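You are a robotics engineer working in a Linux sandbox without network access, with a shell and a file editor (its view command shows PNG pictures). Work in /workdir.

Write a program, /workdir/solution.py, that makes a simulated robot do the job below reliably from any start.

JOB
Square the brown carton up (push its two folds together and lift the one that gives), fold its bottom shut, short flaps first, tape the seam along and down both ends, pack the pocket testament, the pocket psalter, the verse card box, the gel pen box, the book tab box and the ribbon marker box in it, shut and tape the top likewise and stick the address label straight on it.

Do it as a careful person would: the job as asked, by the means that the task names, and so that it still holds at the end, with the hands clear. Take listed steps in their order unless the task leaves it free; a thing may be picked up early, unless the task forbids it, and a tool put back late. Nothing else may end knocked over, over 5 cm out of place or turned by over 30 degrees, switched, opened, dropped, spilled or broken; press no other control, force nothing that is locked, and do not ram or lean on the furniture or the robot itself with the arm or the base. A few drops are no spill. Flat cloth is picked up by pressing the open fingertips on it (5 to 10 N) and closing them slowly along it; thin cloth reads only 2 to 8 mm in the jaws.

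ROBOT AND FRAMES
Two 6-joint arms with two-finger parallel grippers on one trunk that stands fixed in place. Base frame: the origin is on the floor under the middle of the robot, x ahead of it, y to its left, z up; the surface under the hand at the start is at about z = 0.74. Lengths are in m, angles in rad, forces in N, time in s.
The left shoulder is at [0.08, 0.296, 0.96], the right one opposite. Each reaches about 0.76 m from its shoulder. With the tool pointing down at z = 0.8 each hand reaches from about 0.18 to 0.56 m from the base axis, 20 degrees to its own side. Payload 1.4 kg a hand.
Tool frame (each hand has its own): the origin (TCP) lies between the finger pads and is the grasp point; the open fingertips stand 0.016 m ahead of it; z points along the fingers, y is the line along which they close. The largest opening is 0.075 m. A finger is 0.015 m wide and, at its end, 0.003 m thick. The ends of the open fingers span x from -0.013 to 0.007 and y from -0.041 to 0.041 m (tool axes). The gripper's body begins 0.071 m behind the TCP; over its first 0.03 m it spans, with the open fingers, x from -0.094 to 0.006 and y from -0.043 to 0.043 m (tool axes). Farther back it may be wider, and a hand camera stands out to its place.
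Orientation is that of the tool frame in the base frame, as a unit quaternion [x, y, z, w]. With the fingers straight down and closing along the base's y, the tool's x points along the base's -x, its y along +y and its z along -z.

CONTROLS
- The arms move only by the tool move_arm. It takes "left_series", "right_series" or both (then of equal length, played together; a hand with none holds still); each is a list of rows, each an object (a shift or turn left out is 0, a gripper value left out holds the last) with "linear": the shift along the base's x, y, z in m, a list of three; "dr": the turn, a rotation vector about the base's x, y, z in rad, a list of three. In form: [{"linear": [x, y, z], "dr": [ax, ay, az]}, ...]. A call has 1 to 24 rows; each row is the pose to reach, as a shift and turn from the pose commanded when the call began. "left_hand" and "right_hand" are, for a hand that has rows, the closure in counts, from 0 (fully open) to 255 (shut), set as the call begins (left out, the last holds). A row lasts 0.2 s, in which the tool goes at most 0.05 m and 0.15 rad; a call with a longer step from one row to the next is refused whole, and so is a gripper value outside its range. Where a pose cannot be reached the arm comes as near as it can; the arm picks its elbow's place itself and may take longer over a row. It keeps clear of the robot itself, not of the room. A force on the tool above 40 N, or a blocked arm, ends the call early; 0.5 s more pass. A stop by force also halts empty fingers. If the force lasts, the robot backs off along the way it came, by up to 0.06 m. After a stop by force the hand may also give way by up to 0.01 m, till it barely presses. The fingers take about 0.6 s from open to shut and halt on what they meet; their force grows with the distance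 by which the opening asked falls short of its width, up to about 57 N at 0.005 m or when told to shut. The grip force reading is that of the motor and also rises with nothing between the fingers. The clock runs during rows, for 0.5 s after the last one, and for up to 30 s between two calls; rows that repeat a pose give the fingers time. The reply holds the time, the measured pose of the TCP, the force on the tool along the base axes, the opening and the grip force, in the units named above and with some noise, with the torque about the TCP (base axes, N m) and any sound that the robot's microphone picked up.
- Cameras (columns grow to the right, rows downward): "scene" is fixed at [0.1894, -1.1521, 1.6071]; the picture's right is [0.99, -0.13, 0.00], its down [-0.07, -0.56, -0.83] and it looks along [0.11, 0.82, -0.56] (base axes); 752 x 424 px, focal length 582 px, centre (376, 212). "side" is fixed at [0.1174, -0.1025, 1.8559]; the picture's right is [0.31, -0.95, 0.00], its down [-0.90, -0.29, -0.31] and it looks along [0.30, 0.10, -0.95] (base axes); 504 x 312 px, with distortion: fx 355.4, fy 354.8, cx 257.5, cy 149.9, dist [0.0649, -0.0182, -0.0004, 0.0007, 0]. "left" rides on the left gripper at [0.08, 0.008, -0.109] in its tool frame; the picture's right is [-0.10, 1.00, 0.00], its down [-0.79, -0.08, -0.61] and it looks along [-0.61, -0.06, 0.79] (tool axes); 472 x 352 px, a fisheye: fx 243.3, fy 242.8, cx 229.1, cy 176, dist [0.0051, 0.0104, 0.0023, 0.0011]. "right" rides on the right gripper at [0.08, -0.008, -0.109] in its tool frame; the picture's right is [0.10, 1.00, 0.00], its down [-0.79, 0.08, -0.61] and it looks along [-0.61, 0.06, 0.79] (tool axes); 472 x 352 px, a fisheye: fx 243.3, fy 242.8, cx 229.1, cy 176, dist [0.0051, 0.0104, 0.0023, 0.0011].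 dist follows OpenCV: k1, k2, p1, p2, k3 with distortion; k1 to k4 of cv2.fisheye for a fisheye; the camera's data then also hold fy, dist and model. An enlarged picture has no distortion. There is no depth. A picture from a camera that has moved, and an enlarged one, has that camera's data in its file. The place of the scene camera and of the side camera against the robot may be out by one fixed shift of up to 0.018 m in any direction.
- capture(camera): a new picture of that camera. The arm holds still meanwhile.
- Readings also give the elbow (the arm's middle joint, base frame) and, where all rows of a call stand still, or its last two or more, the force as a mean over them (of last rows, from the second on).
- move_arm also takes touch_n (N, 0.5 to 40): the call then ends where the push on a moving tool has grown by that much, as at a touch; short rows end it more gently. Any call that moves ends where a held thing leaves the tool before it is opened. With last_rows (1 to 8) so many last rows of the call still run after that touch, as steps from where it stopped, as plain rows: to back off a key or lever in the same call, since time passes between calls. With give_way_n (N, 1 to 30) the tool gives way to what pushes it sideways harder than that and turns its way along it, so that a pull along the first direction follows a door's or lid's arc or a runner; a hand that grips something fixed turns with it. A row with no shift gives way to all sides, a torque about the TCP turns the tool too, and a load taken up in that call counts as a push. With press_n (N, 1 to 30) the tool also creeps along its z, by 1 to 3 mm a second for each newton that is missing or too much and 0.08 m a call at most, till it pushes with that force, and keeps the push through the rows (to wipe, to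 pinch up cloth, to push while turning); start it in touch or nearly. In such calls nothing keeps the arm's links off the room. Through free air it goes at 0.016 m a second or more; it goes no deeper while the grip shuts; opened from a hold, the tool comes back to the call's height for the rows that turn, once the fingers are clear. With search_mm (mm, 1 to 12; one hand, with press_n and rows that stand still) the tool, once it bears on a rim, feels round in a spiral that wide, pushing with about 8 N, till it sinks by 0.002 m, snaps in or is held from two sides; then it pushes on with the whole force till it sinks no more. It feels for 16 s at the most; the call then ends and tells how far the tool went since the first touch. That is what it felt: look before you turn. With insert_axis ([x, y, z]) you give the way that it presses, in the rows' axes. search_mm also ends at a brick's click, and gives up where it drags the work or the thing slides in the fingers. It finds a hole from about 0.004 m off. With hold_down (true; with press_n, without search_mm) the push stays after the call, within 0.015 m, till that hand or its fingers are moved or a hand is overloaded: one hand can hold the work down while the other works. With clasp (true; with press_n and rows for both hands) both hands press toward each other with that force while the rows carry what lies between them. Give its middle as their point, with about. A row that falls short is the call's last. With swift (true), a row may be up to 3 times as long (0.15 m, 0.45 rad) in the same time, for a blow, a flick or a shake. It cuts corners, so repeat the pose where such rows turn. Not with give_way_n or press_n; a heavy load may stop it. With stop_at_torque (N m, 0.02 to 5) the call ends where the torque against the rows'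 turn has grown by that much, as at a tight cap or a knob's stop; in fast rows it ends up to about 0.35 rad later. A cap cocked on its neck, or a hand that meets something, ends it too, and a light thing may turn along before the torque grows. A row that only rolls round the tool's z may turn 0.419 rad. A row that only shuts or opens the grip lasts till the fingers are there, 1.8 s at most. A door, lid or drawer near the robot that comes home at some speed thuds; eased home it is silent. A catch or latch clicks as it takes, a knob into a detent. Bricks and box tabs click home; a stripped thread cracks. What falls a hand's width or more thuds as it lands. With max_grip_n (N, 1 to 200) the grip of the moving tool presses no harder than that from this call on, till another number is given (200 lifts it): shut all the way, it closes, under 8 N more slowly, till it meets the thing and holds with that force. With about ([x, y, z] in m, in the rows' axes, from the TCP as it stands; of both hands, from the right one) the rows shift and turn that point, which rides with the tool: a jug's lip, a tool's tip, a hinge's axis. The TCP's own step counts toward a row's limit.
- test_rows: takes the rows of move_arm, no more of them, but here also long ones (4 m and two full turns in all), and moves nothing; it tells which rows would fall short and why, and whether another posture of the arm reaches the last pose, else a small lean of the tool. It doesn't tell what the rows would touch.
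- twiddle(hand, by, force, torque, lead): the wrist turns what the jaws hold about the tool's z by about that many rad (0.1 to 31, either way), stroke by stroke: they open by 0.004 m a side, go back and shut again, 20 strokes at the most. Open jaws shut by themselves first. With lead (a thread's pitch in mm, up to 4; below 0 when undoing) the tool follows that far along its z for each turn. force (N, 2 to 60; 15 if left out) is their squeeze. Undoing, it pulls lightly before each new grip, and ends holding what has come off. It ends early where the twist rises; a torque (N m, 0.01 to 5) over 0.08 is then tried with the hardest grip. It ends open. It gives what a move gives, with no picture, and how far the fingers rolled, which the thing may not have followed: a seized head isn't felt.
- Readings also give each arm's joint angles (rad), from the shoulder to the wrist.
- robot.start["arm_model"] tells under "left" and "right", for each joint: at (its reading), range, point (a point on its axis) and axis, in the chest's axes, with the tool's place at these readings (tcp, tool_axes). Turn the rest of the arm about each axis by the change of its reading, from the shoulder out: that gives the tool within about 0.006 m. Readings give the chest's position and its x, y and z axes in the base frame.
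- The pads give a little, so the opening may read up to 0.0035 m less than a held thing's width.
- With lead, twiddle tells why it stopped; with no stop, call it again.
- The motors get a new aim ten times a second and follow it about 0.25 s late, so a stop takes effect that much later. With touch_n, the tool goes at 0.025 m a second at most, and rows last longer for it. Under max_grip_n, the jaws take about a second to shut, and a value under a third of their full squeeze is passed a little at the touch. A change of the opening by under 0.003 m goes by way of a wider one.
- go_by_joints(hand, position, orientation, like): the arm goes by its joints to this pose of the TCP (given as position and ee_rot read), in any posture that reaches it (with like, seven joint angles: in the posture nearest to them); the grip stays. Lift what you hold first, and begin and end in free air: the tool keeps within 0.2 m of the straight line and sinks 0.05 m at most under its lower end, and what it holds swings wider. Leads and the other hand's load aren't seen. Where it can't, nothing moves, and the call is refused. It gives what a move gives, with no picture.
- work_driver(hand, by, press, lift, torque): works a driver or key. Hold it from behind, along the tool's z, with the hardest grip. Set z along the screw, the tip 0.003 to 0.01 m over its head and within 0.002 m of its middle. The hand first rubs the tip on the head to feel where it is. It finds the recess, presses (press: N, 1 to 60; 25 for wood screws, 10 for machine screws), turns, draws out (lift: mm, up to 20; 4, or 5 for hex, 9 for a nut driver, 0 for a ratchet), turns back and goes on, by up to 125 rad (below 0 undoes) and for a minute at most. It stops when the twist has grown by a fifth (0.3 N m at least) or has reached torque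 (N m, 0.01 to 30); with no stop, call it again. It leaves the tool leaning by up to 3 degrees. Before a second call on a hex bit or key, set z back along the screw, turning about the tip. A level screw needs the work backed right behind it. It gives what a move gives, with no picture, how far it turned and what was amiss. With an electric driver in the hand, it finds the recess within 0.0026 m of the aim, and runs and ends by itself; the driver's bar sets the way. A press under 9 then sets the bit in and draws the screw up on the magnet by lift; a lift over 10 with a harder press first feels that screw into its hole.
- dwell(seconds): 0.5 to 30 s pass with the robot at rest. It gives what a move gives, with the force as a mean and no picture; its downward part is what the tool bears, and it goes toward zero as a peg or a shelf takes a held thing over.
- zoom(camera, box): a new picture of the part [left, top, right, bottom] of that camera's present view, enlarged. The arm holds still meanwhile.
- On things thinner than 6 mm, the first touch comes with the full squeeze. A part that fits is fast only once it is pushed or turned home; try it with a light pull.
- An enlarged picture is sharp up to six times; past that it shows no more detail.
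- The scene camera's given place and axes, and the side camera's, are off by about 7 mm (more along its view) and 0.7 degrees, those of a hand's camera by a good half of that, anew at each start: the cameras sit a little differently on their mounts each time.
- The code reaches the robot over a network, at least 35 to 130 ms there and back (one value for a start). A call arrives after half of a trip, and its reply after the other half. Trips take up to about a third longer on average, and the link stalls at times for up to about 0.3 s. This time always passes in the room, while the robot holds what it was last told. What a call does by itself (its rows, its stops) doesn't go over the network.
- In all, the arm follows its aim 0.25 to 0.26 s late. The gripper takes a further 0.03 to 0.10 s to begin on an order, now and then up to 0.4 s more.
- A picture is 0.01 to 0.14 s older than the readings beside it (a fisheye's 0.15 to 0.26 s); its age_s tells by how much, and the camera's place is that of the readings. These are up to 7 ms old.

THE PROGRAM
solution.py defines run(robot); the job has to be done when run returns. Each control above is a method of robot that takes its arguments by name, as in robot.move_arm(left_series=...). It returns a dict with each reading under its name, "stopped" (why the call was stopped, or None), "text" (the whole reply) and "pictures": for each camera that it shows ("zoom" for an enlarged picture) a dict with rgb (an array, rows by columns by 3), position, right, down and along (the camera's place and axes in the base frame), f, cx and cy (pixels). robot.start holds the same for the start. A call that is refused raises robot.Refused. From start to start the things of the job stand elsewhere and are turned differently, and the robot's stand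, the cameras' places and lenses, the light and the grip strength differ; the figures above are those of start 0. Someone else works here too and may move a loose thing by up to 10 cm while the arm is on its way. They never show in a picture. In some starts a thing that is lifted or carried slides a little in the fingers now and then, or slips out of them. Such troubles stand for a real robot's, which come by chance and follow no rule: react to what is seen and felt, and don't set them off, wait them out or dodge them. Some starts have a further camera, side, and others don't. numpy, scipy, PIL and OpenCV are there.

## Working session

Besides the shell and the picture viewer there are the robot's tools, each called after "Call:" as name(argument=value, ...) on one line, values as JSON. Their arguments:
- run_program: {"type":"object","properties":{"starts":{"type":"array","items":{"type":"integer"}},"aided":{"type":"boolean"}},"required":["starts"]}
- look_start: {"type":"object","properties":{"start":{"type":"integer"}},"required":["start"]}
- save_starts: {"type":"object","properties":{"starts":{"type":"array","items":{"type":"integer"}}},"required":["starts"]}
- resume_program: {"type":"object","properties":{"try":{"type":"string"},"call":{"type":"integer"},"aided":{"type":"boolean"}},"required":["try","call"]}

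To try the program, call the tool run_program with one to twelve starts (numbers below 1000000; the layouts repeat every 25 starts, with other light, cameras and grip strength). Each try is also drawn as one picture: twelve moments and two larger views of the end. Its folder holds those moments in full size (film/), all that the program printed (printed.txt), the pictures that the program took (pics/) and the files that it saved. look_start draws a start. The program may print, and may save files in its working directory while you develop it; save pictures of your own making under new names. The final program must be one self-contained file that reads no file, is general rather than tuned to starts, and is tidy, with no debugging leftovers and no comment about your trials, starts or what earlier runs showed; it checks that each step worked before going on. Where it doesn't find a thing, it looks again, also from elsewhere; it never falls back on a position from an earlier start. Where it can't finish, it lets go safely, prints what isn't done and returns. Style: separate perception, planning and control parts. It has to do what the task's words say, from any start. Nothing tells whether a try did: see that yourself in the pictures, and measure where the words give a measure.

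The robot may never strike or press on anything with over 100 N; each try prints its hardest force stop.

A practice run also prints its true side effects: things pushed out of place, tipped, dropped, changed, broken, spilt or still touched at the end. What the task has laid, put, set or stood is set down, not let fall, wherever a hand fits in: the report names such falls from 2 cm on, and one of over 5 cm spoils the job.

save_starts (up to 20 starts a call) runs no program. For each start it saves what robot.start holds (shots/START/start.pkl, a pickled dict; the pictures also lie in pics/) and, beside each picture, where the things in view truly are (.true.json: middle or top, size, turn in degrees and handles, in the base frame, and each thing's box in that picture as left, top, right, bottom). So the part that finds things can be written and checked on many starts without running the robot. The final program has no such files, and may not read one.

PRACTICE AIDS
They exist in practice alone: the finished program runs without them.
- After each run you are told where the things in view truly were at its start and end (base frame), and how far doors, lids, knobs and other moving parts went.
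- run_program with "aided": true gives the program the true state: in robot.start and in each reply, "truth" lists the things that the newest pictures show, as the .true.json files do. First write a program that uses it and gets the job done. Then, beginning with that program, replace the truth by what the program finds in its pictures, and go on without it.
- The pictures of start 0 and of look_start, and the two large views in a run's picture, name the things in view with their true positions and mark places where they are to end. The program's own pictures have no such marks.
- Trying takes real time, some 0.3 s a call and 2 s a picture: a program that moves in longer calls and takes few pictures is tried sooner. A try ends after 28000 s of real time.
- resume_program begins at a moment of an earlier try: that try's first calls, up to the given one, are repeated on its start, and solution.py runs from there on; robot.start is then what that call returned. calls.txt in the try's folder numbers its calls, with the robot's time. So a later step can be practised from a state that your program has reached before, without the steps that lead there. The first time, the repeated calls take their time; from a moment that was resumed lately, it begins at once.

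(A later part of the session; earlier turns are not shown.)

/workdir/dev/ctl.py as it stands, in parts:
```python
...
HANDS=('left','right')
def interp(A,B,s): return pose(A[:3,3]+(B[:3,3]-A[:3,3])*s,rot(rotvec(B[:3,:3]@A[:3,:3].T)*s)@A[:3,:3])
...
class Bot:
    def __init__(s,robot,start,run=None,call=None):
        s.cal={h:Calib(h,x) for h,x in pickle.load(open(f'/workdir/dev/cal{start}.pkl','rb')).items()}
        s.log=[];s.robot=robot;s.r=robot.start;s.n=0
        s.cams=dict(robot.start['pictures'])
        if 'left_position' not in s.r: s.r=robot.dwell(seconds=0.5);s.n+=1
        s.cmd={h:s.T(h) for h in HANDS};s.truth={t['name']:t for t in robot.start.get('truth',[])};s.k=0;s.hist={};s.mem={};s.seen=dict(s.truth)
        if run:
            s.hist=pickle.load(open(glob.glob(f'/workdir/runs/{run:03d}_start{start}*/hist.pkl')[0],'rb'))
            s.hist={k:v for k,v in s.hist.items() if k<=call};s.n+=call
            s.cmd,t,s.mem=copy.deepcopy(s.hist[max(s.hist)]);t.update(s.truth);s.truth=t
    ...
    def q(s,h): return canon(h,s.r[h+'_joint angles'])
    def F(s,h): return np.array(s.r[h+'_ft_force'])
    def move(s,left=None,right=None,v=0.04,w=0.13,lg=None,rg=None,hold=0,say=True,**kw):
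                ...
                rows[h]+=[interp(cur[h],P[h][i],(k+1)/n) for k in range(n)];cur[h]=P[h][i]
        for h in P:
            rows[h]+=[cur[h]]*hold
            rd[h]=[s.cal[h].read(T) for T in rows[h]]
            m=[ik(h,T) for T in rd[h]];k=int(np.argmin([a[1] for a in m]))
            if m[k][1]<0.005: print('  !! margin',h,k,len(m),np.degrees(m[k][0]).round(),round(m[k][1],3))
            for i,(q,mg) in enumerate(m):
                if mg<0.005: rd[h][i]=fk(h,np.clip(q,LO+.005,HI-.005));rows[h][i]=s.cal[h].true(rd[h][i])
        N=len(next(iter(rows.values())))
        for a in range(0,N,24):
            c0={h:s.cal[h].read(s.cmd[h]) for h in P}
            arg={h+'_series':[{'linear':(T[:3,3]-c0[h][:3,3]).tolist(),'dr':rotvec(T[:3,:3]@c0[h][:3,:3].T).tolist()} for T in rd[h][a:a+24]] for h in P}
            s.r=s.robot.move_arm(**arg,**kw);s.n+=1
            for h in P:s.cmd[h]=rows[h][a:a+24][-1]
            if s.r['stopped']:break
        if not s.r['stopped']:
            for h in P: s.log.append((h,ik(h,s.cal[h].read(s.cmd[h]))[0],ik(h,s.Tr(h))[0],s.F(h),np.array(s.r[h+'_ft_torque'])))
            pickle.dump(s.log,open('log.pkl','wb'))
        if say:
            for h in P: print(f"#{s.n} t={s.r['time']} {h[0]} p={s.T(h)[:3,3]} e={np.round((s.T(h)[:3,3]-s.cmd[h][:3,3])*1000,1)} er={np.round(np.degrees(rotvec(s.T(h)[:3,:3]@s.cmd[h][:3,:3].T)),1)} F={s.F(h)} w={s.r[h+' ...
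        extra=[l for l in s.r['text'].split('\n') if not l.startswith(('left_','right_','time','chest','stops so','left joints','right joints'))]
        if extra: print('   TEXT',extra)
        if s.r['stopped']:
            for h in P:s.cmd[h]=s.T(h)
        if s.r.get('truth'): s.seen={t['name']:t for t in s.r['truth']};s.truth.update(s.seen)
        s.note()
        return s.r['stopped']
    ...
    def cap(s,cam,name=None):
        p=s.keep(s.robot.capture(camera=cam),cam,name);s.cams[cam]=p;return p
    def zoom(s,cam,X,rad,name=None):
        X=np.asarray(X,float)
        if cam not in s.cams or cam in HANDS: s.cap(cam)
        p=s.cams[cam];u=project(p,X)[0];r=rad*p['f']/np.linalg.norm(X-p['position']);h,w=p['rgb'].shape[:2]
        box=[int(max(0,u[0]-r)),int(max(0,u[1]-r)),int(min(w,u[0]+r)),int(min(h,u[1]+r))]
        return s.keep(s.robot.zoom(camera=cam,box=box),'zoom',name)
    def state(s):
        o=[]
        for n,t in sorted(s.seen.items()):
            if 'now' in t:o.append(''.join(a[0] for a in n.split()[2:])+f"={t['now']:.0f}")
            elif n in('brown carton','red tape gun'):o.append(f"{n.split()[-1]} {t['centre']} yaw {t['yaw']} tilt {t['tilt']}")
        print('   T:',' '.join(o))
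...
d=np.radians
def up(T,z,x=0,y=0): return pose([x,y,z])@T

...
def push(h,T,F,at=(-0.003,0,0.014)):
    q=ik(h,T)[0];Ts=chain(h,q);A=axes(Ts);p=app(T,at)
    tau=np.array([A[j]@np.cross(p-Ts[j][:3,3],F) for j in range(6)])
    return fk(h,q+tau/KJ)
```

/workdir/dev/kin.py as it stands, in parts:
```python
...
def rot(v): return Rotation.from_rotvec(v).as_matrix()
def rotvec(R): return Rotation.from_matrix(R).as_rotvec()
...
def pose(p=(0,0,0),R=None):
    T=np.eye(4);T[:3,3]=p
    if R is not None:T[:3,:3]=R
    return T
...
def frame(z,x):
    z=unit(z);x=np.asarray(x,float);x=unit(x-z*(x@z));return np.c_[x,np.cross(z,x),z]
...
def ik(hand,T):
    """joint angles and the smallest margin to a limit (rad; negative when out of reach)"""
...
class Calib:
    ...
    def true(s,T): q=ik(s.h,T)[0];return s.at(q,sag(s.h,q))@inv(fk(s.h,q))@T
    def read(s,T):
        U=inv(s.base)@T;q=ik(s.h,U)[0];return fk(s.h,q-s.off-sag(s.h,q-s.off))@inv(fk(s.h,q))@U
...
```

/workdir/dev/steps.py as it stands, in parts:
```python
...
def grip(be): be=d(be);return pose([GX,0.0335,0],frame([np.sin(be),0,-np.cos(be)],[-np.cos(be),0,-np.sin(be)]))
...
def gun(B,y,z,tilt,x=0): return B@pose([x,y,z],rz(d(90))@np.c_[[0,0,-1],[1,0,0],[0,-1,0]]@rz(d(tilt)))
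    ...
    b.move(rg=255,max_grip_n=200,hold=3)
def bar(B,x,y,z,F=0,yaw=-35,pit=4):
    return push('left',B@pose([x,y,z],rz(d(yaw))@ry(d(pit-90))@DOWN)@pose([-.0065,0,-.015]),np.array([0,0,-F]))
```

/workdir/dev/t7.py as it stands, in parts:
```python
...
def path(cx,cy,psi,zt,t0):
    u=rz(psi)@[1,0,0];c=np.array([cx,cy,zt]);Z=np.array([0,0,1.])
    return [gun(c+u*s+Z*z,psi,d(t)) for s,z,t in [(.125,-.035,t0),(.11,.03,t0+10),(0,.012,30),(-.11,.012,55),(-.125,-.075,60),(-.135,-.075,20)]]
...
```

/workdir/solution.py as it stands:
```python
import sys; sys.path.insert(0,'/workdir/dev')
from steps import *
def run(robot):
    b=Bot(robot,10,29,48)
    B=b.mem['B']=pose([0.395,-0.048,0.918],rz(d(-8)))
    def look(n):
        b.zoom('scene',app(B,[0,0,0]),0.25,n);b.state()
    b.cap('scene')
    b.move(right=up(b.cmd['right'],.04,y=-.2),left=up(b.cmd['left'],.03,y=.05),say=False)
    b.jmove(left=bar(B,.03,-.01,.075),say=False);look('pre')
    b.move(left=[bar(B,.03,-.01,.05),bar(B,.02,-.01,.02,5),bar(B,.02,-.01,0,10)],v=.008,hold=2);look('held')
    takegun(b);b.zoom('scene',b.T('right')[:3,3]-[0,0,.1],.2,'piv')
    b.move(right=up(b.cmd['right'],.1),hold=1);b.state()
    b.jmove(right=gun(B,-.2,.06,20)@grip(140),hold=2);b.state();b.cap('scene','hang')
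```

Call:
resume_program(try="029_start10", call=48, aided=true)

```text
start 10: the program crashed; ended at 96 s after 2 calls; force stops 0; side effects: none; picture: runs/030_start10/film.png
truly, at the start (base frame, m): brown carton middle [0.387, -0.009, 0.742], turned -100.0 degrees; pocket testament middle [0.304, 0.186, 0.752], turned -78.0 degrees; brown carton inside top [0.343, -0.001, 0.818], turned -100.0 degrees; pocket psalter middle [0.255, 0.299, 0.749], turned 80.0 degrees; verse card box middle [0.423, 0.167, 0.752], turned -91.0 degrees; gel pen box middle [0.547, 0.259, 0.751], turned -179.0 degrees; book tab box middle [0.431, 0.303, 0.75], turned -149.0 degrees; ribbon marker box middle [0.648, 0.311, 0.75], turned -68.0 degrees; address label middle [0.446, -0.493, 0.815], turned -92.0 degrees; brown carton back bottom flap middle [0.274, -0.142, 0.751], turned to 0.0 degrees (shut 90.0, open 0.0); brown carton front bottom flap middle [0.3, 0.006, 0.742], turned to 0.0 degrees (shut 90.0, open 0.0); brown carton left bottom flap middle [0.309, 0.04, 0.748], turned to 0.0 degrees (shut 90.0, open 0.0); brown carton right bottom flap middle [0.272, -0.177, 0.744], turned to -0.0 degrees (shut 90.0, open 0.0); brown carton back wall middle [0.362, -0.157, 0.751], turned to 178.0 degrees (shut 90.0, open 0.0); brown carton left wall middle [0.393, 0.026, 0.748], turned to 2.0 degrees (shut 90.0, open 0.0); brown carton right wall middle [0.356, -0.192, 0.744], turned to 2.0 degrees (shut 90.0, open 0.0)
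truly, at the end (base frame, m): brown carton middle [0.319, -0.037, 0.866], turned -98.0 degrees; pocket testament middle [0.304, 0.186, 0.752], turned -78.0 degrees; brown carton inside top [0.395, -0.048, 0.911], turned -98.0 degrees; pocket psalter middle [0.255, 0.299, 0.749], turned 80.0 degrees; verse card box middle [0.423, 0.167, 0.752], turned -91.0 degrees; gel pen box middle [0.547, 0.259, 0.751], turned -179.0 degrees; book tab box middle [0.431, 0.303, 0.75], turned -149.0 degrees; ribbon marker box middle [0.648, 0.311, 0.75], turned -68.0 degrees; address label middle [0.446, -0.493, 0.815], turned -92.0 degrees; brown carton back bottom flap middle [0.441, -0.055, 0.941], turned to 51.6 degrees (shut 90.0, open 0.0); brown carton front bottom flap middle [0.346, -0.041, 0.944], turned to 44.8 degrees (shut 90.0, open 0.0); brown carton back wall middle [0.471, -0.06, 0.866], turned to 90.4 degrees (shut 90.0, open 0.0); brown carton right bottom flap middle [0.385, -0.121, 0.915], turned to 87.3 degrees (shut 90.0, open 0.0); brown carton left bottom flap middle [0.405, 0.025, 0.915], turned to 86.8 degrees (shut 90.0, open 0.0); brown carton right wall middle [0.379, -0.159, 0.866], turned to 89.6 degrees (shut 90.0, open 0.0); brown carton left wall middle [0.411, 0.063, 0.866], turned to 89.6 degrees (shut 90.0, open 0.0)
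truly, parts that move: brown carton back bottom flap turns from 90 (shut) to 0 (open) degrees: 0 at the start, 0 to 89.8 on the way, 51.6 at the end; brown carton front bottom flap turns from 90 (shut) to 0 (open) degrees: 0 at the start, 0 to 78.4 on the way, 44.8 at the end; brown carton left bottom flap turns from 90 (shut) to 0 (open) degrees: 0 at the start, 0 to 144.7 on the way, 86.8 at the end; brown carton right bottom flap turns from 90 (shut) to 0 (open) degrees: -0 at the start, -0 to 144 on the way, 87.3 at the end; brown carton back wall turns from 90 (shut) to 0 (open) degrees: 178 at the start, 89.6 to 178 on the way, 90.4 at the end; brown carton left wall turns from 90 (shut) to 0 (open) degrees: 2 at the start, 2 to 90.4 on the way, 89.6 at the end; brown carton right wall turns from 90 (shut) to 0 (open) degrees: 2 at the start, 2 to 90.4 on the way, 89.6 at the end; brown carton left top flap turns from 90 (shut) to 0 (open) degrees: 1.4 at the start, 1.4 to 1.4 on the way, 1.4 at the end
  !! margin right 5 6 [-12.  48. -53. 101. -51. -15.] -0.232
Traceback (most recent call last):
  File "solution.py", line 9, in run
    b.move(right=up(b.cmd['right'],.04,y=-.2),left=up(b.cmd['left'],.03,y=.05),say=False)
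    ~~~~~~^^^^^^^^^^^^^^^^^^^^^^^^^^^^^^^^^^^^^^^^^^^^^^^^^^^^^^^^^^^^^^^^^^^^^^^^^^^^^^^
  File "/workdir/dev/ctl.py", line 52, in move
    s.r=s.robot.move_arm(**arg,**kw);s.n+=1
        ~~~~~~~~~~~~~~~~^^^^^^^^^^^^
Refused: row 6 steps farther than a row can; nothing moved
```

```bash
cd /workdir; tools/v 2 600
```

```text
ls: cannot access '/workdir/runs/030_start10/v*.png': No such file or directory
Traceback (most recent call last):
  File "/workdir/tools/mont.py", line 18, in <module>
    cv2.imwrite('/workdir/view/'+out+'.png',np.vstack(rows))
                                            ~~~~~~~~~^^^^^^
ValueError: need at least one array to concatenate
```

View /workdir/view/a.png

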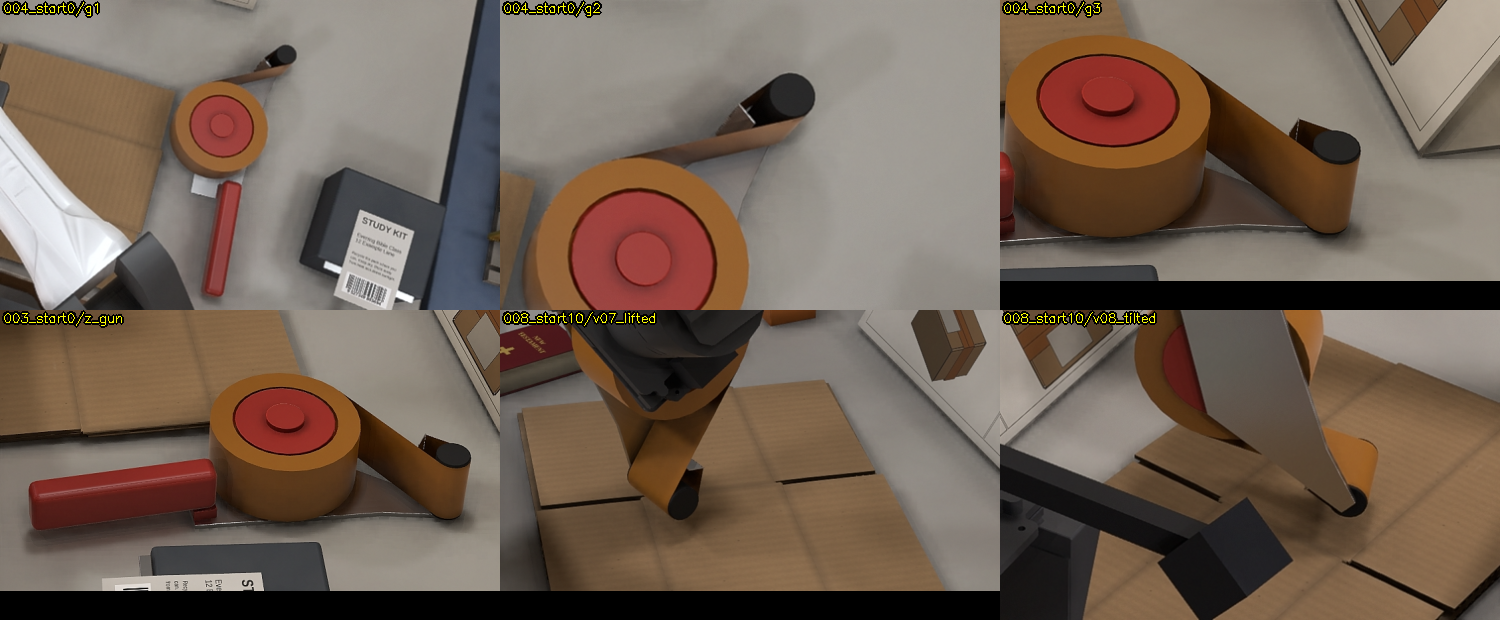

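```bash
cd /workdir; python3 - <<'E'
s=open('dev/ctl.py').read()
s=s.replace("""        N=len(next(iter(rows.values())))
""","""        prev={h:s.cal[h].read(s.cmd[h]) for h in P};r2={h:[] for h in P};t2={h:[] for h in P}
        for i in range(len(next(iter(rows.values())))):
            n=max(int(np.ceil(max(np.linalg.norm(rd[h][i][:3,3]-prev[h][:3,3])/.048,np.linalg.norm(rotvec(rd[h][i][:3,:3]@prev[h][:3,:3].T))/.145,1e-6))) for h in P)
            for h in P:
                mid=[interp(prev[h],rd[h][i],(k+1)/n) for k in range(n-1)];r2[h]+=mid+[rd[h][i]];t2[h]+=[s.cal[h].true(T) for T in mid]+[rows[h][i]];prev[h]=rd[h][i]
        rd,rows=r2,t2
        N=len(next(iter(rows.values())))
""")
open('dev/ctl.py','w').write(s)
E
cat > tools/dry <<'E'
#!/usr/bin/env python3
# dry run of solution.py against a perfect robot: prints only reach warnings
import sys,os,re,glob,pickle,builtins,numpy as np
sys.path.insert(0,'/workdir/dev');os.makedirs('/tmp/dry',exist_ok=True);os.chdir('/tmp/dry')
import ctl;from ctl import *
src=open('/workdir/solution.py').read();st,run,call=map(int,re.search(r'Bot\(robot,(\d+),(\d+),(\d+)',src).groups())
H=pickle.load(open(glob.glob(f'/workdir/runs/{run:03d}_start{st}*/hist.pkl')[0],'rb'));cmd,truth,_=H[max(k for k in H if k<=call)]
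cal={h:Calib(h,x) for h,x in pickle.load(open(f'/workdir/dev/cal{st}.pkl','rb')).items()}
S=pickle.load(open(f'/workdir/shots/{st}/start.pkl','rb'))
class R:
    T={h:cal[h].read(cmd[h]) for h in HANDS}
    def rep(s,**k):
        r={'time':0,'stopped':None,'text':'time','truth':list(truth.values()),'pictures':dict(S['pictures'],zoom=S['pictures']['scene'])}
        for h in HANDS:r.update({h+'_position':s.T[h][:3,3],h+'_ee_rot':Rotation.from_matrix(s.T[h][:3,:3]).as_quat(),h+'_ft_force':[0,0,0],h+'_ft_torque':[0,0,0],h+'_gripper_width':0.02})
        return r
    dwell=capture=zoom=rep
    def move_arm(s,**k):
        for h in HANDS:
            if h+'_series' in k:r=k[h+'_series'][-1];s.T[h]=pose(s.T[h][:3,3]+r['linear'],rot(r['dr'])@s.T[h][:3,:3])
        if len(sys.argv)>1:P(*[(h[0],np.degrees(ik(h,s.T[h])[0]).round()) for h in HANDS if h+'_series' in k])
        return s.rep()
r=R();r.start=r.rep();P=print
builtins.print=lambda *a,**k:P(*a,'line',[f.f_lineno for f in frames() if f.f_code.co_filename=='sol']) if a and '!!' in str(a[0]) else None
def frames():
    f=sys._getframe()
    while f:yield f;f=f.f_back
g={};exec(compile(src,'sol','exec'),g);g['run'](r);P('dry ok')
E
chmod +x tools/dry; sed -i "s/right=up(b.cmd\['right'\],.04,y=-.2),left/right=up(b.cmd['right'],.03,y=-.1),left/" solution.py; tools/dry v
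```

```text
('l', array([-39., -15.,  39.,  14.,  13., -63.])) ('r', array([  0.,  37., -30.,  75., -51.,   5.]))
('l', array([-47.,  11.,  42., -48.,  -8.,  -5.]))
('l', array([-48.,  26.,  49., -58.,  -9.,  -5.]))
('r', array([-16.,  -2.,  43.,  31.,  -6., -17.]))
('r', array([-16.,  15.,  53.,   3.,  -6., -17.]))
('r', array([-16.,  15.,  53.,   3.,  -6., -17.]))
('r', array([-15., -10.,  47.,  -3., -14., -11.]))
('r', array([-13.,   1.,  41., -23., -14.,  -6.]))
('r', array([-13.,   1.,  41., -23., -14.,  -6.]))
('r', array([-13.,  -6.,  23.,   1., -13.,  -6.]))
('r', array([ -9., -12., -20.,  70., -15.,  13.]))
dry ok
```

Call:
resume_program(try="029_start10", call=48, aided=true)

```text
start 10: the program ran to its end; ended at 131 s after 16 calls; force stops 0; side effects: kit carton is still touched; kit carton front bottom is still touched; kit gun is still touched; picture: runs/031_start10/film.png
truly, at the start (base frame, m): brown carton middle [0.387, -0.009, 0.742], turned -100.0 degrees; pocket testament middle [0.304, 0.186, 0.752], turned -78.0 degrees; brown carton inside top [0.343, -0.001, 0.818], turned -100.0 degrees; pocket psalter middle [0.255, 0.299, 0.749], turned 80.0 degrees; verse card box middle [0.423, 0.167, 0.752], turned -91.0 degrees; gel pen box middle [0.547, 0.259, 0.751], turned -179.0 degrees; book tab box middle [0.431, 0.303, 0.75], turned -149.0 degrees; ribbon marker box middle [0.648, 0.311, 0.75], turned -68.0 degrees; address label middle [0.446, -0.493, 0.815], turned -92.0 degrees; brown carton back bottom flap middle [0.274, -0.142, 0.751], turned to 0.0 degrees (shut 90.0, open 0.0); brown carton front bottom flap middle [0.3, 0.006, 0.742], turned to 0.0 degrees (shut 90.0, open 0.0); brown carton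 left bottom flap middle [0.309, 0.04, 0.748], turned to 0.0 degrees (shut 90.0, open 0.0); brown carton right bottom flap middle [0.272, -0.177, 0.744], turned to -0.0 degrees (shut 90.0, open 0.0); brown carton back wall middle [0.362, -0.157, 0.751], turned to 178.0 degrees (shut 90.0, open 0.0); brown carton left wall middle [0.393, 0.026, 0.748], turned to 2.0 degrees (shut 90.0, open 0.0); brown carton right wall middle [0.356, -0.192, 0.744], turned to 2.0 degrees (shut 90.0, open 0.0)
truly, at the end (base frame, m): brown carton middle [0.316, -0.034, 0.866], turned -101.0 degrees; pocket testament middle [0.304, 0.186, 0.752], turned -78.0 degrees; brown carton inside top [0.391, -0.049, 0.911], turned -101.0 degrees; pocket psalter middle [0.255, 0.299, 0.749], turned 80.0 degrees; verse card box middle [0.423, 0.167, 0.752], turned -91.0 degrees; gel pen box middle [0.547, 0.259, 0.751], turned -179.0 degrees; book tab box middle [0.431, 0.303, 0.75], turned -149.0 degrees; ribbon marker box middle [0.648, 0.311, 0.75], turned -68.0 degrees; address label middle [0.446, -0.493, 0.815], turned -92.0 degrees; brown carton back bottom flap middle [0.437, -0.059, 0.941], turned to 50.4 degrees (shut 90.0, open 0.0); brown carton front bottom flap middle [0.353, -0.041, 0.917], turned to 90.3 degrees (shut 90.0, open 0.0); brown carton left bottom flap middle [0.405, 0.023, 0.913], turned to 90.0 degrees (shut 90.0, open 0.0); brown carton right bottom flap middle [0.377, -0.122, 0.913], turned to 90.0 degrees (shut 90.0, open 0.0); brown carton back wall middle [0.466, -0.065, 0.866], turned to 90.6 degrees (shut 90.0, open 0.0); red tape gun middle [0.376, -0.257, 1.122], turned 67.0 degrees; brown carton left wall middle [0.413, 0.06, 0.866], turned to 89.4 degrees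 (shut 90.0, open 0.0)
truly, parts that move: brown carton back bottom flap turns from 90 (shut) to 0 (open) degrees: 0 at the start, 0 to 51.6 on the way, 50.4 at the end; brown carton front bottom flap turns from 90 (shut) to 0 (open) degrees: 0 at the start, 0 to 90.3 on the way, 90.3 at the end; brown carton left bottom flap turns from 90 (shut) to 0 (open) degrees: 0 at the start, 0 to 90 on the way, 90 at the end; brown carton right bottom flap turns from 90 (shut) to 0 (open) degrees: -0 at the start, -0 to 90 on the way, 90 at the end; brown carton back wall turns from 90 (shut) to 0 (open) degrees: 178 at the start, 90.4 to 178 on the way, 90.6 at the end; brown carton left wall turns from 90 (shut) to 0 (open) degrees: 2 at the start, 2 to 89.6 on the way, 89.4 at the end; brown carton right wall turns from 90 (shut) to 0 (open) degrees: 2 at the start, 2 to 89.6 on the way, 89.3 at the end
   T: carton [0.322, -0.037, 0.866] yaw -99.0 tilt 90 bbf=52 bw=90 fbf=45 lbf=87 lw=90 rbf=87 rw=90
#53 t=105.7 l p=[ 0.4035 -0.0473  0.9197] e=[ 15.2 -11.8  49.2] er=[-8.4 -7.7  1. ] F=[ 0.3 -1.2 12.9] w=0.0002
   T: carton [0.316, -0.034, 0.866] yaw -101.0 tilt 90 bbf=50 bw=91 fbf=90 lbf=90 lw=89 rbf=90 rw=89
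#56 t=111.3 r p=[ 0.3219 -0.3679  0.769 ] e=[-0.6  0.1 -0. ] er=[0.5 0.1 0. ] F=[ 1.  -0.4  2.9] w=0.0517
#57 t=115.1 r p=[ 0.3227 -0.3692  0.7692] e=[ 0.2 -1.2  0.2] er=[ 0.3  0.  -0.1] F=[ 0.   0.9 -0.2] w=0.0221
#59 t=123.5 r p=[ 0.4981 -0.3657  0.9686] e=[-12.    2.3 -20.5] er=[ 0.4  5.2 -0.2] F=[-6.   0.5 -4.2] w=0.0219
   T: carton [0.316, -0.034, 0.866] yaw -101.0 tilt 90 bbf=50 bw=91 fbf=90 lbf=90 lw=89 rbf=90 gun [0.548, -0.351, 0.886] yaw -1.0 tilt 66
#60 t=124.9 r p=[ 0.499  -0.3669  0.9686] e=[-11.1   1.1 -20.6] er=[ 0.5  5.  -0.1] F=[-4.7  1.1 -3.4] w=0.0218
#62 t=126.4 r p=[ 0.4996 -0.3704  1.0683] e=[-10.5  -2.4 -20.8] er=[ 0.5  4.6 -0.3] F=[ 0.7  1.  -7.9] w=0.0218
   T: carton [0.316, -0.034, 0.866] yaw -101.0 tilt 90 bbf=50 bw=91 fbf=90 lbf=90 lw=89 rbf=90 gun [0.549, -0.352, 0.986] yaw 0.0 tilt 65
#63 t=130.6 r p=[ 0.3536 -0.299   1.2087] e=[ -6.2  -1.2 -11.1] er=[-1.3  3.1 -0.1] F=[ 0.3 -1.8 -6.2] w=0.0218
   T: carton [0.316, -0.034, 0.866] yaw -101.0 tilt 90 bbf=50 bw=91 fbf=90 lbf=90 lw=89 rbf=90 gun [0.376, -0.257, 1.122] yaw 67.0 tilt 86
```

```bash
cd /workdir; tools/v 2 600
```

```text
(no output)
```

View /workdir/view/a.png

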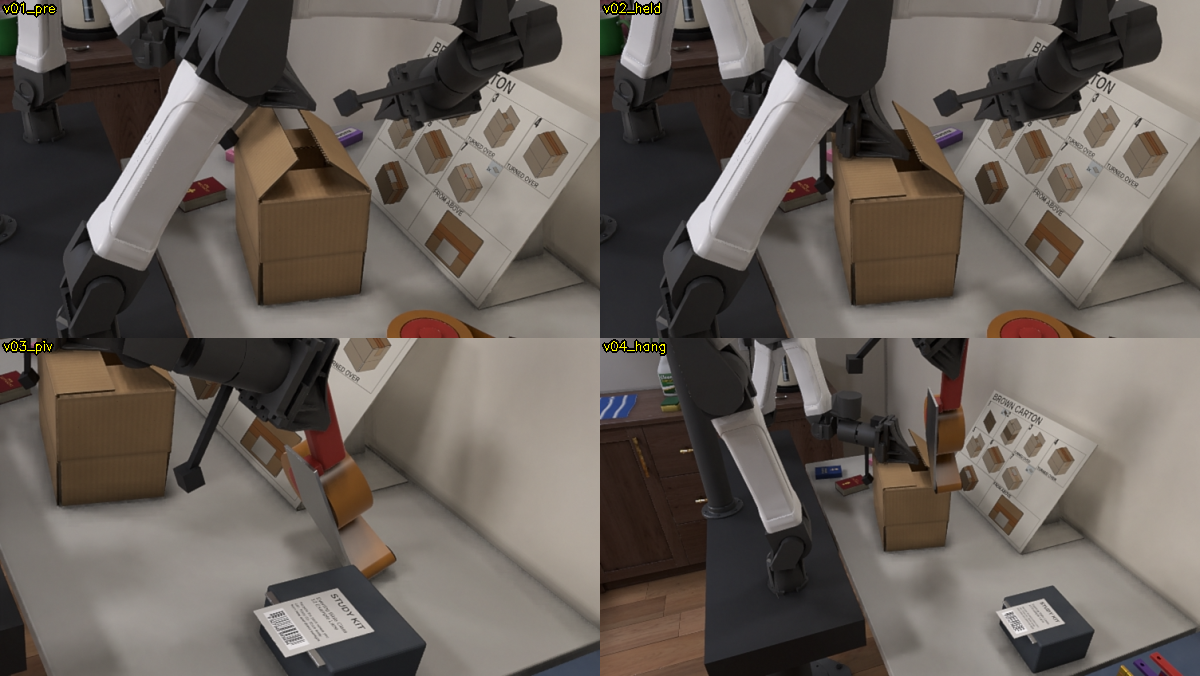

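```bash
cd /workdir
python3 - <<'E'
s=open('dev/steps.py').read()
s=s[:s.index('def bar(')]+'''def bar(B,x,y,z,F=0,yaw=-10,pit=23):
    return push('left',B@pose([x,y,z],rz(d(yaw))@ry(d(pit))@frame([1,0,0],[0,-1,0]))@pose([0,-.0405,-.015]),np.array([0,0,-F]),at=(0,.04,.015))
def held(B,y,z,tilt,F=(0,0,0),x=0):
    g=grip(140);T=gun(B,y,z,tilt,x)@g
    return push('right',push('right',T,np.array([0,0,4.5]),at=app(inv(g),[-.125,.05,0])),B[:3,:3]@F,at=app(inv(g),[0,0,0]))
def roller(b,B):
    G=inv(B)@b.T('right')@inv(grip(140));print('   roller',G[:3,3],'tilt',np.degrees(np.arctan2(G[1,0],-G[2,0])).round(1),'axis',G[:3,2])
'''
open('dev/steps.py','w').write(s)
E
cat > solution.py <<'E'
import sys; sys.path.insert(0,'/workdir/dev')
from steps import *
def run(robot):
    b=Bot(robot,10,31,64)
    B=b.mem['B']=pose([0.391,-0.049,0.918],rz(d(-11)))
    def look(n,y=0):
        b.zoom('scene',app(B,[0,y,0]),0.2,n);b.state();roller(b,B)
    b.cap('scene');b.cap('side')
    b.move(left=[up(b.cmd['left'],.06,x=-.01),up(b.cmd['left'],.15,x=-.04)],say=False)
    b.move(left=bar(B,.035,-.03,.075),lg=0,say=False)
    b.move(left=[bar(B,.035,-.03,.045),bar(B,.025,-.03,.02,5),bar(B,.02,-.03,0,10)],v=.008,hold=2);look('held')
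    b.move(right=[held(B,-.2,.14,20),held(B,.16,.14,10),held(B,.15,-.04,8)],hold=2);look('pre',.1)
    b.move(right=held(B,.125,-.04,8,[0,-5,0]),v=.005,w=.04,hold=2);look('on',.1)
    b.move(right=held(B,.125,-.005,8,[0,-5,2]),v=.005,w=.04,hold=2);roller(b,B);b.zoom('side',app(B,[0,.11,0]),0.12,'up')
E
tools/dry v
```

```text
('l', array([-54.,  -5.,  40., -18., -14.,  -7.]))
('l', array([ -52.,   12.,   22.,   -6.,  -32., -108.]))
('l', array([ -54.,   19.,   34.,  -14.,  -33., -107.]))
  !! margin right 2 17 [ -8.   9. -72.  97. -13.  17.] -0.164 line [12]
('r', array([ 56.,  42., -66.,  79.,  42.,  59.]))
  !! margin right 11 13 [ 55.  41. -65.  89.  46.  52.] -0.009 line [13]
('r', array([ 55.,  41., -65.,  88.,  46.,  52.]))
  !! margin right 6 8 [ 55.  38. -66.  90.  46.  52.] -0.028 line [14]
('r', array([ 55.,  38., -65.,  88.,  46.,  52.]))
dry ok
```

```bash
cd /workdir/dev; cat > t11.py <<'E'
from steps import *
import itertools
def H(B,y,z,tilt,F,be):
    g=grip(be);T=gun(B,y,z,tilt)@g
    return push('right',push('right',T,np.array([0,0,4.5]),at=app(inv(g),[-.125,.05,0])),B[:3,:3]@F,at=app(inv(g),[0,0,0]))
path=[(.15,.03,8,[0,0,0]),(.125,-.04,8,[0,-5,0]),(.125,.01,8,[0,-5,3]),(.09,.012,25,[0,-3,-10]),(-.11,.012,55,[0,-3,-10]),(-.125,-.075,60,[0,5,-3]),(-.135,-.075,20,[0,0,0])]
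for yaw,cy in itertools.product((-11,0,20),(-.12,-.05,.02)):
    o=[]
    for be in (140,150,160,170,180):
        r=[]
        for cx in (.33,.39,.47):
            m=[ik('right',H(pose([cx,cy,zt],rz(d(yaw))),*p,be)) for zt in (.918,.847) for p in path]
            r.append(round(np.degrees(min(a[1] for a in m))))
        o.append(f'{be}:{r}')
    print(yaw,cy,*o)
E
python3 t11.py
```

```text
-11 -0.12 140:[-15, -8, 0] 150:[-6, 0, 0] 160:[8, 8, 0] 170:[-1, 4, 8] 180:[-36, -25, -12]
-11 -0.05 140:[-17, -8, 0] 150:[-13, -1, 0] 160:[-4, -1, 0] 170:[-16, -8, 0] 180:[-100, -64, -21]
-11 0.02 140:[-15, -7, 0] 150:[-12, -2, 0] 160:[-11, -10, 0] 170:[-62, -40, -5] 180:[-89, -43, -26]
0 -0.12 140:[-6, 0, 0] 150:[10, 6, 0] 160:[10, 18, 13] 170:[12, 15, 19] 180:[-15, -8, 2]
0 -0.05 140:[-10, -2, 0] 150:[0, 0, 0] 160:[4, 1, 0] 170:[-1, 5, 10] 180:[-34, -18, -5]
0 0.02 140:[-8, 0, 0] 150:[-2, 0, 0] 160:[-3, 0, 0] 170:[-11, -3, 0] 180:[-87, -28, -9]
20 -0.12 140:[-3, 3, 0] 150:[10, 11, 13] 160:[8, 13, 18] 170:[14, 19, 25] 180:[6, 12, 23]
20 -0.05 140:[0, 0, 0] 150:[12, 12, 0] 160:[16, 20, 21] 170:[20, 25, 33] 180:[-2, 6, 17]
20 0.02 140:[0, 0, 0] 150:[0, 0, 0] 160:[12, 9, 0] 170:[13, 19, 18] 180:[-7, 2, 14]
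```

Call:
resume_program(try="031_start10", call=64, aided=true)

```text
start 10: the program ran to its end; ended at 150 s after 12 calls; force stops 0; side effects: kit carton back bottom is still touched; kit gun is still touched; kit carton front bottom is still touched; picture: runs/032_start10/film.png
truly, at the start (base frame, m): brown carton middle [0.387, -0.009, 0.742], turned -100.0 degrees; pocket testament middle [0.304, 0.186, 0.752], turned -78.0 degrees; brown carton inside top [0.343, -0.001, 0.818], turned -100.0 degrees; pocket psalter middle [0.255, 0.299, 0.749], turned 80.0 degrees; verse card box middle [0.423, 0.167, 0.752], turned -91.0 degrees; gel pen box middle [0.547, 0.259, 0.751], turned -179.0 degrees; book tab box middle [0.431, 0.303, 0.75], turned -149.0 degrees; ribbon marker box middle [0.648, 0.311, 0.75], turned -68.0 degrees; address label middle [0.446, -0.493, 0.815], turned -92.0 degrees; brown carton back bottom flap middle [0.274, -0.142, 0.751], turned to 0.0 degrees (shut 90.0, open 0.0); brown carton front bottom flap middle [0.3, 0.006, 0.742], turned to 0.0 degrees (shut 90.0, open 0.0); brown carton left bottom flap middle [0.309, 0.04, 0.748], turned to 0.0 degrees (shut 90.0, open 0.0); brown carton right bottom flap middle [0.272, -0.177, 0.744], turned to -0.0 degrees (shut 90.0, open 0.0); brown carton back wall middle [0.362, -0.157, 0.751], turned to 178.0 degrees (shut 90.0, open 0.0); brown carton left wall middle [0.393, 0.026, 0.748], turned to 2.0 degrees (shut 90.0, open 0.0); brown carton right wall middle [0.356, -0.192, 0.744], turned to 2.0 degrees (shut 90.0, open 0.0)
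truly, at the end (base frame, m): brown carton middle [0.3, -0.024, 0.866], turned -97.0 degrees; pocket testament middle [0.304, 0.186, 0.752], turned -78.0 degrees; brown carton inside top [0.376, -0.033, 0.911], turned -97.0 degrees; pocket psalter middle [0.255, 0.299, 0.749], turned 80.0 degrees; verse card box middle [0.423, 0.167, 0.752], turned -91.0 degrees; gel pen box middle [0.547, 0.259, 0.751], turned -179.0 degrees; book tab box middle [0.431, 0.303, 0.75], turned -149.0 degrees; ribbon marker box middle [0.648, 0.311, 0.75], turned -68.0 degrees; address label middle [0.446, -0.493, 0.815], turned -92.0 degrees; brown carton back bottom flap middle [0.414, -0.042, 0.917], turned to 90.3 degrees (shut 90.0, open 0.0); brown carton right bottom flap middle [0.368, -0.108, 0.913], turned to 90.0 degrees (shut 90.0, open 0.0); brown carton front bottom flap middle [0.338, -0.028, 0.919], turned to 86.6 degrees (shut 90.0, open 0.0); brown carton back wall middle [0.452, -0.046, 0.866], turned to 91.7 degrees (shut 90.0, open 0.0); red tape gun middle [0.435, 0.019, 1.073], turned -1.0 degrees; brown carton left bottom flap middle [0.384, 0.038, 0.913], turned to 90.0 degrees (shut 90.0, open 0.0); brown carton right wall middle [0.362, -0.146, 0.866], turned to 88.3 degrees (shut 90.0, open 0.0)
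truly, parts that move: brown carton back bottom flap turns from 90 (shut) to 0 (open) degrees: 0 at the start, 0 to 90.3 on the way, 90.3 at the end; brown carton front bottom flap turns from 90 (shut) to 0 (open) degrees: 0 at the start, 0 to 90.3 on the way, 86.6 at the end; brown carton left bottom flap turns from 90 (shut) to 0 (open) degrees: 0 at the start, 0 to 90 on the way, 90 at the end; brown carton right bottom flap turns from 90 (shut) to 0 (open) degrees: -0 at the start, -0 to 90 on the way, 90 at the end; brown carton back wall turns from 90 (shut) to 0 (open) degrees: 178 at the start, 90.4 to 178 on the way, 91.7 at the end; brown carton left wall turns from 90 (shut) to 0 (open) degrees: 2 at the start, 2 to 89.6 on the way, 89.4 at the end; brown carton right wall turns from 90 (shut) to 0 (open) degrees: 2 at the start, 2 to 89.6 on the way, 88.3 at the end
#69 t=140.1 l p=[ 0.4067 -0.0816  0.9566] e=[ 16.6 -16.1  45.4] er=[-9.8 -6.   1.5] F=[-2.   2.9 10.9] w=0.0741
   T: carton [0.297, -0.026, 0.866] yaw -102.0 tilt 90 bbf=90 bw=91 fbf=86 lbf=90 rbf=90 rw=89 gun [0.375, -0.257, 1.123] yaw 67.0 tilt 86
   roller [-0.0034 -0.2081  0.0484] tilt 18.2 axis [ 0.9975  0.0518 -0.0477]
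  !! margin right 2 17 [ -8.   9. -72.  97. -13.  17.] -0.164
#71 t=144.7 r p=[0.3968 0.0344 1.1511] e=[-13.6 -43.9  39.8] er=[-4.4 -3.1 -1.3] F=[1.4 3.9 8.1] w=0.022
   TEXT ['right hand out of reach, approached as far as the arm can: row 16 (row 16: the arm would meet the other arm; short by 0.014 m and 0.017 rad)']
   T: carton [0.304, -0.02, 0.866] yaw -99.0 tilt 90 bbf=90 bw=91 fbf=86 lbf=90 rbf=90 rw=89 gun [0.444, 0.049, 1.068] yaw 4.0 tilt 68
   roller [ 0.0166  0.0845 -0.0127] tilt 8.2 axis [ 0.9932 -0.043   0.1084]
  !! margin right 11 13 [ 55.  41. -65.  89.  46.  52.] -0.009
#73 t=147.9 r p=[0.3955 0.0125 1.1536] e=[ -9.  -15.5  40.1] er=[ 5.9 -3.4 -0.8] F=[2.1 7.1 4.4] w=0.022
   T: carton [0.301, -0.023, 0.866] yaw -97.0 tilt 90 bbf=90 bw=92 fbf=86 lbf=90 rbf=90 rw=88 gun [0.438, 0.031, 1.067] yaw 1.0 tilt 69
   roller [ 0.0122  0.0477 -0.0105] tilt 4.7 axis [ 0.9967 -0.0154  0.0799]
  !! margin right 6 8 [ 55.  38. -66.  90.  46.  52.] -0.028
#75 t=149.6 r p=[0.3904 0.0038 1.1603] e=[-10.3 -16.5  23.6] er=[ 3.1 -0.9 -0.2] F=[ 3.2  1.  -6.2] w=0.022
   TEXT ['right hand out of reach, approached as far as the arm can: row 5 (row 5: joint 4 at its end (1 is at the shoulder); short by 0.006 m and 0.0 rad)']
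   roller [ 0.0081  0.0364 -0.0038] tilt 4.3 axis [ 0.997  -0.014   0.0765]
```

```bash
cd /workdir; tools/v 2 600
```

```text
(no output)
```

View /workdir/view/a.png

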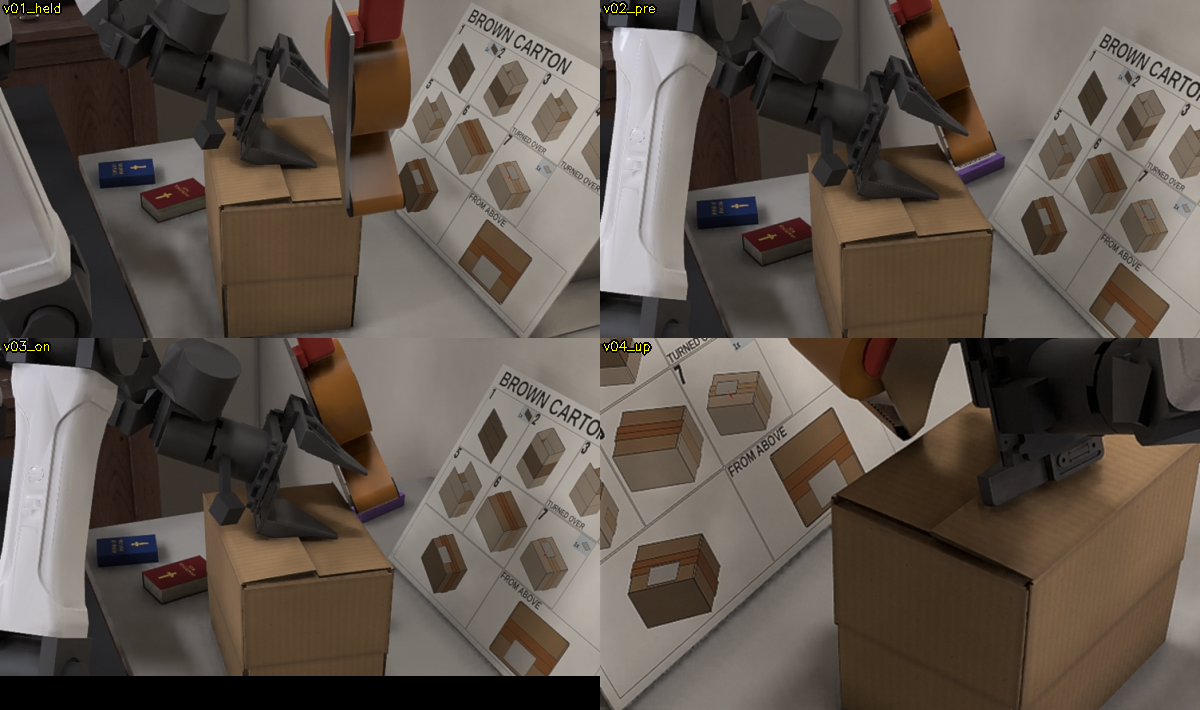

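```bash
cd /workdir; cat > solution.py <<'E'
import sys; sys.path.insert(0,'/workdir/dev')
from steps import *
def run(robot):
    b=Bot(robot,10,31,64)
    B=b.mem['B']=pose([0.391,-0.049,0.918],rz(d(-11)))
    def look(n,y=-.06):
        b.zoom('scene',app(B,[0,y,0]),0.13,n);b.state();roller(b,B)
    b.cap('side');b.cap('scene')
    b.move(left=[up(b.cmd['left'],.06,x=-.01),up(b.cmd['left'],.15,x=-.04)],say=False)
    b.move(left=bar(B,.035,.07,.075),lg=0,say=False)
    b.move(left=[bar(B,.035,.07,.045),bar(B,.032,.07,.02,5),bar(B,.03,.07,0,10)],v=.008,hold=2)
    c=b.truth['brown carton'];B=b.mem['B']=pose([*c['centre'][:2],.918],rz(d(c['yaw']+90)))@pose([.0765,0,0])
    b.move(right=held(B,-.03,.04,35),hold=2)
    b.move(right=held(B,-.03,.012,35,[0,0,-10]),v=.005,w=.04,hold=4);look('on')
    b.move(right=held(B,-.07,.012,45,[0,-2,-10]),v=.005,w=.04,hold=4);look('mid')
    b.move(right=held(B,-.11,.012,55,[0,-2,-10]),v=.005,w=.04,hold=4);look('edge');b.zoom('side',app(B,[0,-.05,0]),0.12,'up')
E
tools/dry v
```

```text
('l', array([-54.,  -5.,  40., -18., -14.,  -7.]))
('l', array([ -38.,   -0.,   36.,  -11.,  -20., -102.]))
('l', array([ -39.,   10.,   47.,  -21.,  -20., -100.]))
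('r', array([ 14., -22.,   5.,  44.,  -3.,  42.]))
('r', array([ 14., -24.,  15.,  50.,   0.,  36.]))
('r', array([-14., -32.,  27.,  41., -26.,  27.]))
('r', array([-40., -27.,  33.,  33., -50.,  16.]))
dry ok
```

Call:
resume_program(try="031_start10", call=64, aided=true)

```text
start 10: the program ran to its end; ended at 157 s after 13 calls; force stops 0; side effects: kit carton back bottom is still touched; kit gun is still touched; kit carton front bottom is still touched; picture: runs/033_start10/film.png
truly, at the start (base frame, m): brown carton middle [0.387, -0.009, 0.742], turned -100.0 degrees; pocket testament middle [0.304, 0.186, 0.752], turned -78.0 degrees; brown carton inside top [0.343, -0.001, 0.818], turned -100.0 degrees; pocket psalter middle [0.255, 0.299, 0.749], turned 80.0 degrees; verse card box middle [0.423, 0.167, 0.752], turned -91.0 degrees; gel pen box middle [0.547, 0.259, 0.751], turned -179.0 degrees; book tab box middle [0.431, 0.303, 0.75], turned -149.0 degrees; ribbon marker box middle [0.648, 0.311, 0.75], turned -68.0 degrees; address label middle [0.446, -0.493, 0.815], turned -92.0 degrees; brown carton back bottom flap middle [0.274, -0.142, 0.751], turned to 0.0 degrees (shut 90.0, open 0.0); brown carton front bottom flap middle [0.3, 0.006, 0.742], turned to 0.0 degrees (shut 90.0, open 0.0); brown carton left bottom flap middle [0.309, 0.04, 0.748], turned to 0.0 degrees (shut 90.0, open 0.0); brown carton right bottom flap middle [0.272, -0.177, 0.744], turned to -0.0 degrees (shut 90.0, open 0.0); brown carton back wall middle [0.362, -0.157, 0.751], turned to 178.0 degrees (shut 90.0, open 0.0); brown carton left wall middle [0.393, 0.026, 0.748], turned to 2.0 degrees (shut 90.0, open 0.0); brown carton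 right wall middle [0.356, -0.192, 0.744], turned to 2.0 degrees (shut 90.0, open 0.0)
truly, at the end (base frame, m): brown carton middle [0.301, -0.027, 0.866], turned -102.0 degrees; pocket testament middle [0.304, 0.186, 0.752], turned -78.0 degrees; pocket psalter middle [0.255, 0.299, 0.749], turned 80.0 degrees; verse card box middle [0.423, 0.167, 0.752], turned -91.0 degrees; gel pen box middle [0.547, 0.259, 0.751], turned -179.0 degrees; book tab box middle [0.431, 0.303, 0.75], turned -149.0 degrees; ribbon marker box middle [0.648, 0.311, 0.75], turned -68.0 degrees; address label middle [0.446, -0.493, 0.815], turned -92.0 degrees; brown carton left bottom flap middle [0.39, 0.029, 0.913], turned to 90.0 degrees (shut 90.0, open 0.0); brown carton back bottom flap middle [0.414, -0.053, 0.917], turned to 90.3 degrees (shut 90.0, open 0.0); brown carton front bottom flap middle [0.338, -0.034, 0.92], turned to 86.3 degrees (shut 90.0, open 0.0); brown carton left wall middle [0.399, 0.066, 0.866], turned to 88.8 degrees (shut 90.0, open 0.0); brown carton back wall middle [0.451, -0.061, 0.866], turned to 91.2 degrees (shut 90.0, open 0.0); red tape gun middle [0.359, -0.295, 1.015], turned 62.0 degrees; brown carton right bottom flap middle [0.362, -0.116, 0.913], turned to 90.0 degrees (shut 90.0, open 0.0); brown carton left top flap middle [0.398, 0.065, 0.781], turned to 1.3 degrees (shut 90.0, open 0.0)
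truly, parts that move: brown carton back bottom flap turns from 90 (shut) to 0 (open) degrees: 0 at the start, 0 to 90.3 on the way, 90.3 at the end; brown carton front bottom flap turns from 90 (shut) to 0 (open) degrees: 0 at the start, 0 to 90.3 on the way, 86.3 at the end; brown carton left bottom flap turns from 90 (shut) to 0 (open) degrees: 0 at the start, 0 to 90 on the way, 90 at the end; brown carton right bottom flap turns from 90 (shut) to 0 (open) degrees: -0 at the start, -0 to 90 on the way, 90 at the end; brown carton back wall turns from 90 (shut) to 0 (open) degrees: 178 at the start, 90.6 to 178 on the way, 91.2 at the end; brown carton left wall turns from 90 (shut) to 0 (open) degrees: 2 at the start, 2 to 89.4 on the way, 88.8 at the end; brown carton right wall turns from 90 (shut) to 0 (open) degrees: 2 at the start, 2 to 88.6 on the way, 88.6 at the end; brown carton left top flap turns from 90 (shut) to 0 (open) degrees: 1.3 at the start, 1.3 to 1.3 on the way, 1.3 at the end
#69 t=140.2 l p=[0.4355 0.0142 0.9561] e=[ 19.7 -14.1  45.3] er=[-8.5 -7.8  1. ] F=[-3.1  2.1 11.3] w=0.0741
#70 t=141.9 r p=[ 0.3461 -0.1794  1.1761] e=[ -8.6  -3.4 -22.4] er=[-3.1  4.5  0.8] F=[2.7 0.9 0.5] w=0.022
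#71 t=146.9 r p=[ 0.3423 -0.1864  1.1423] e=[15.2 10.2 23.9] er=[ 5.  -5.7 -0.9] F=[ 0.6 -2.1  9.2] w=0.022
   T: carton [0.301, -0.027, 0.866] yaw -102.0 tilt 90 bbf=90 bw=91 fbf=86 lbf=90 lw=89 rbf=90 gun [0.374, -0.124, 1.077] yaw 66.0 tilt 84
   roller [-0.0074 -0.0425  0.0003] tilt 32.9 axis [ 0.9998  0.0049 -0.0178]
#73 t=151.6 r p=[ 0.3286 -0.262   1.1215] e=[ 5.6 11.3 18.4] er=[ 5.8 -3.1  0.7] F=[1.2 2.6 6.6] w=0.022
   T: carton [0.301, -0.027, 0.866] yaw -102.0 tilt 90 bbf=90 bw=91 fbf=86 lbf=90 lw=89 rbf=90 gun [0.364, -0.187, 1.068] yaw 68.0 tilt 84
   roller [-0.0008 -0.0799  0.0027] tilt 43.5 axis [ 1.     -0.0068 -0.0057]
#75 t=156.4 r p=[ 0.3165 -0.3597  1.0737] e=[ -5.1  -5.6 -10.6] er=[-1.8  2.3 -1.5] F=[-0.1 -0.7 -1.6] w=0.022
   T: carton [0.301, -0.027, 0.866] yaw -102.0 tilt 90 bbf=90 bw=91 fbf=86 lbf=90 lw=89 rbf=90 gun [0.359, -0.295, 1.015] yaw 62.0 tilt 82
   roller [ 0.0225 -0.1863 -0.0504] tilt 41.2 axis [ 0.9974 -0.0663  0.0274]
```

```bash
cd /workdir; tools/v 2 600
```

```text
(no output)
```

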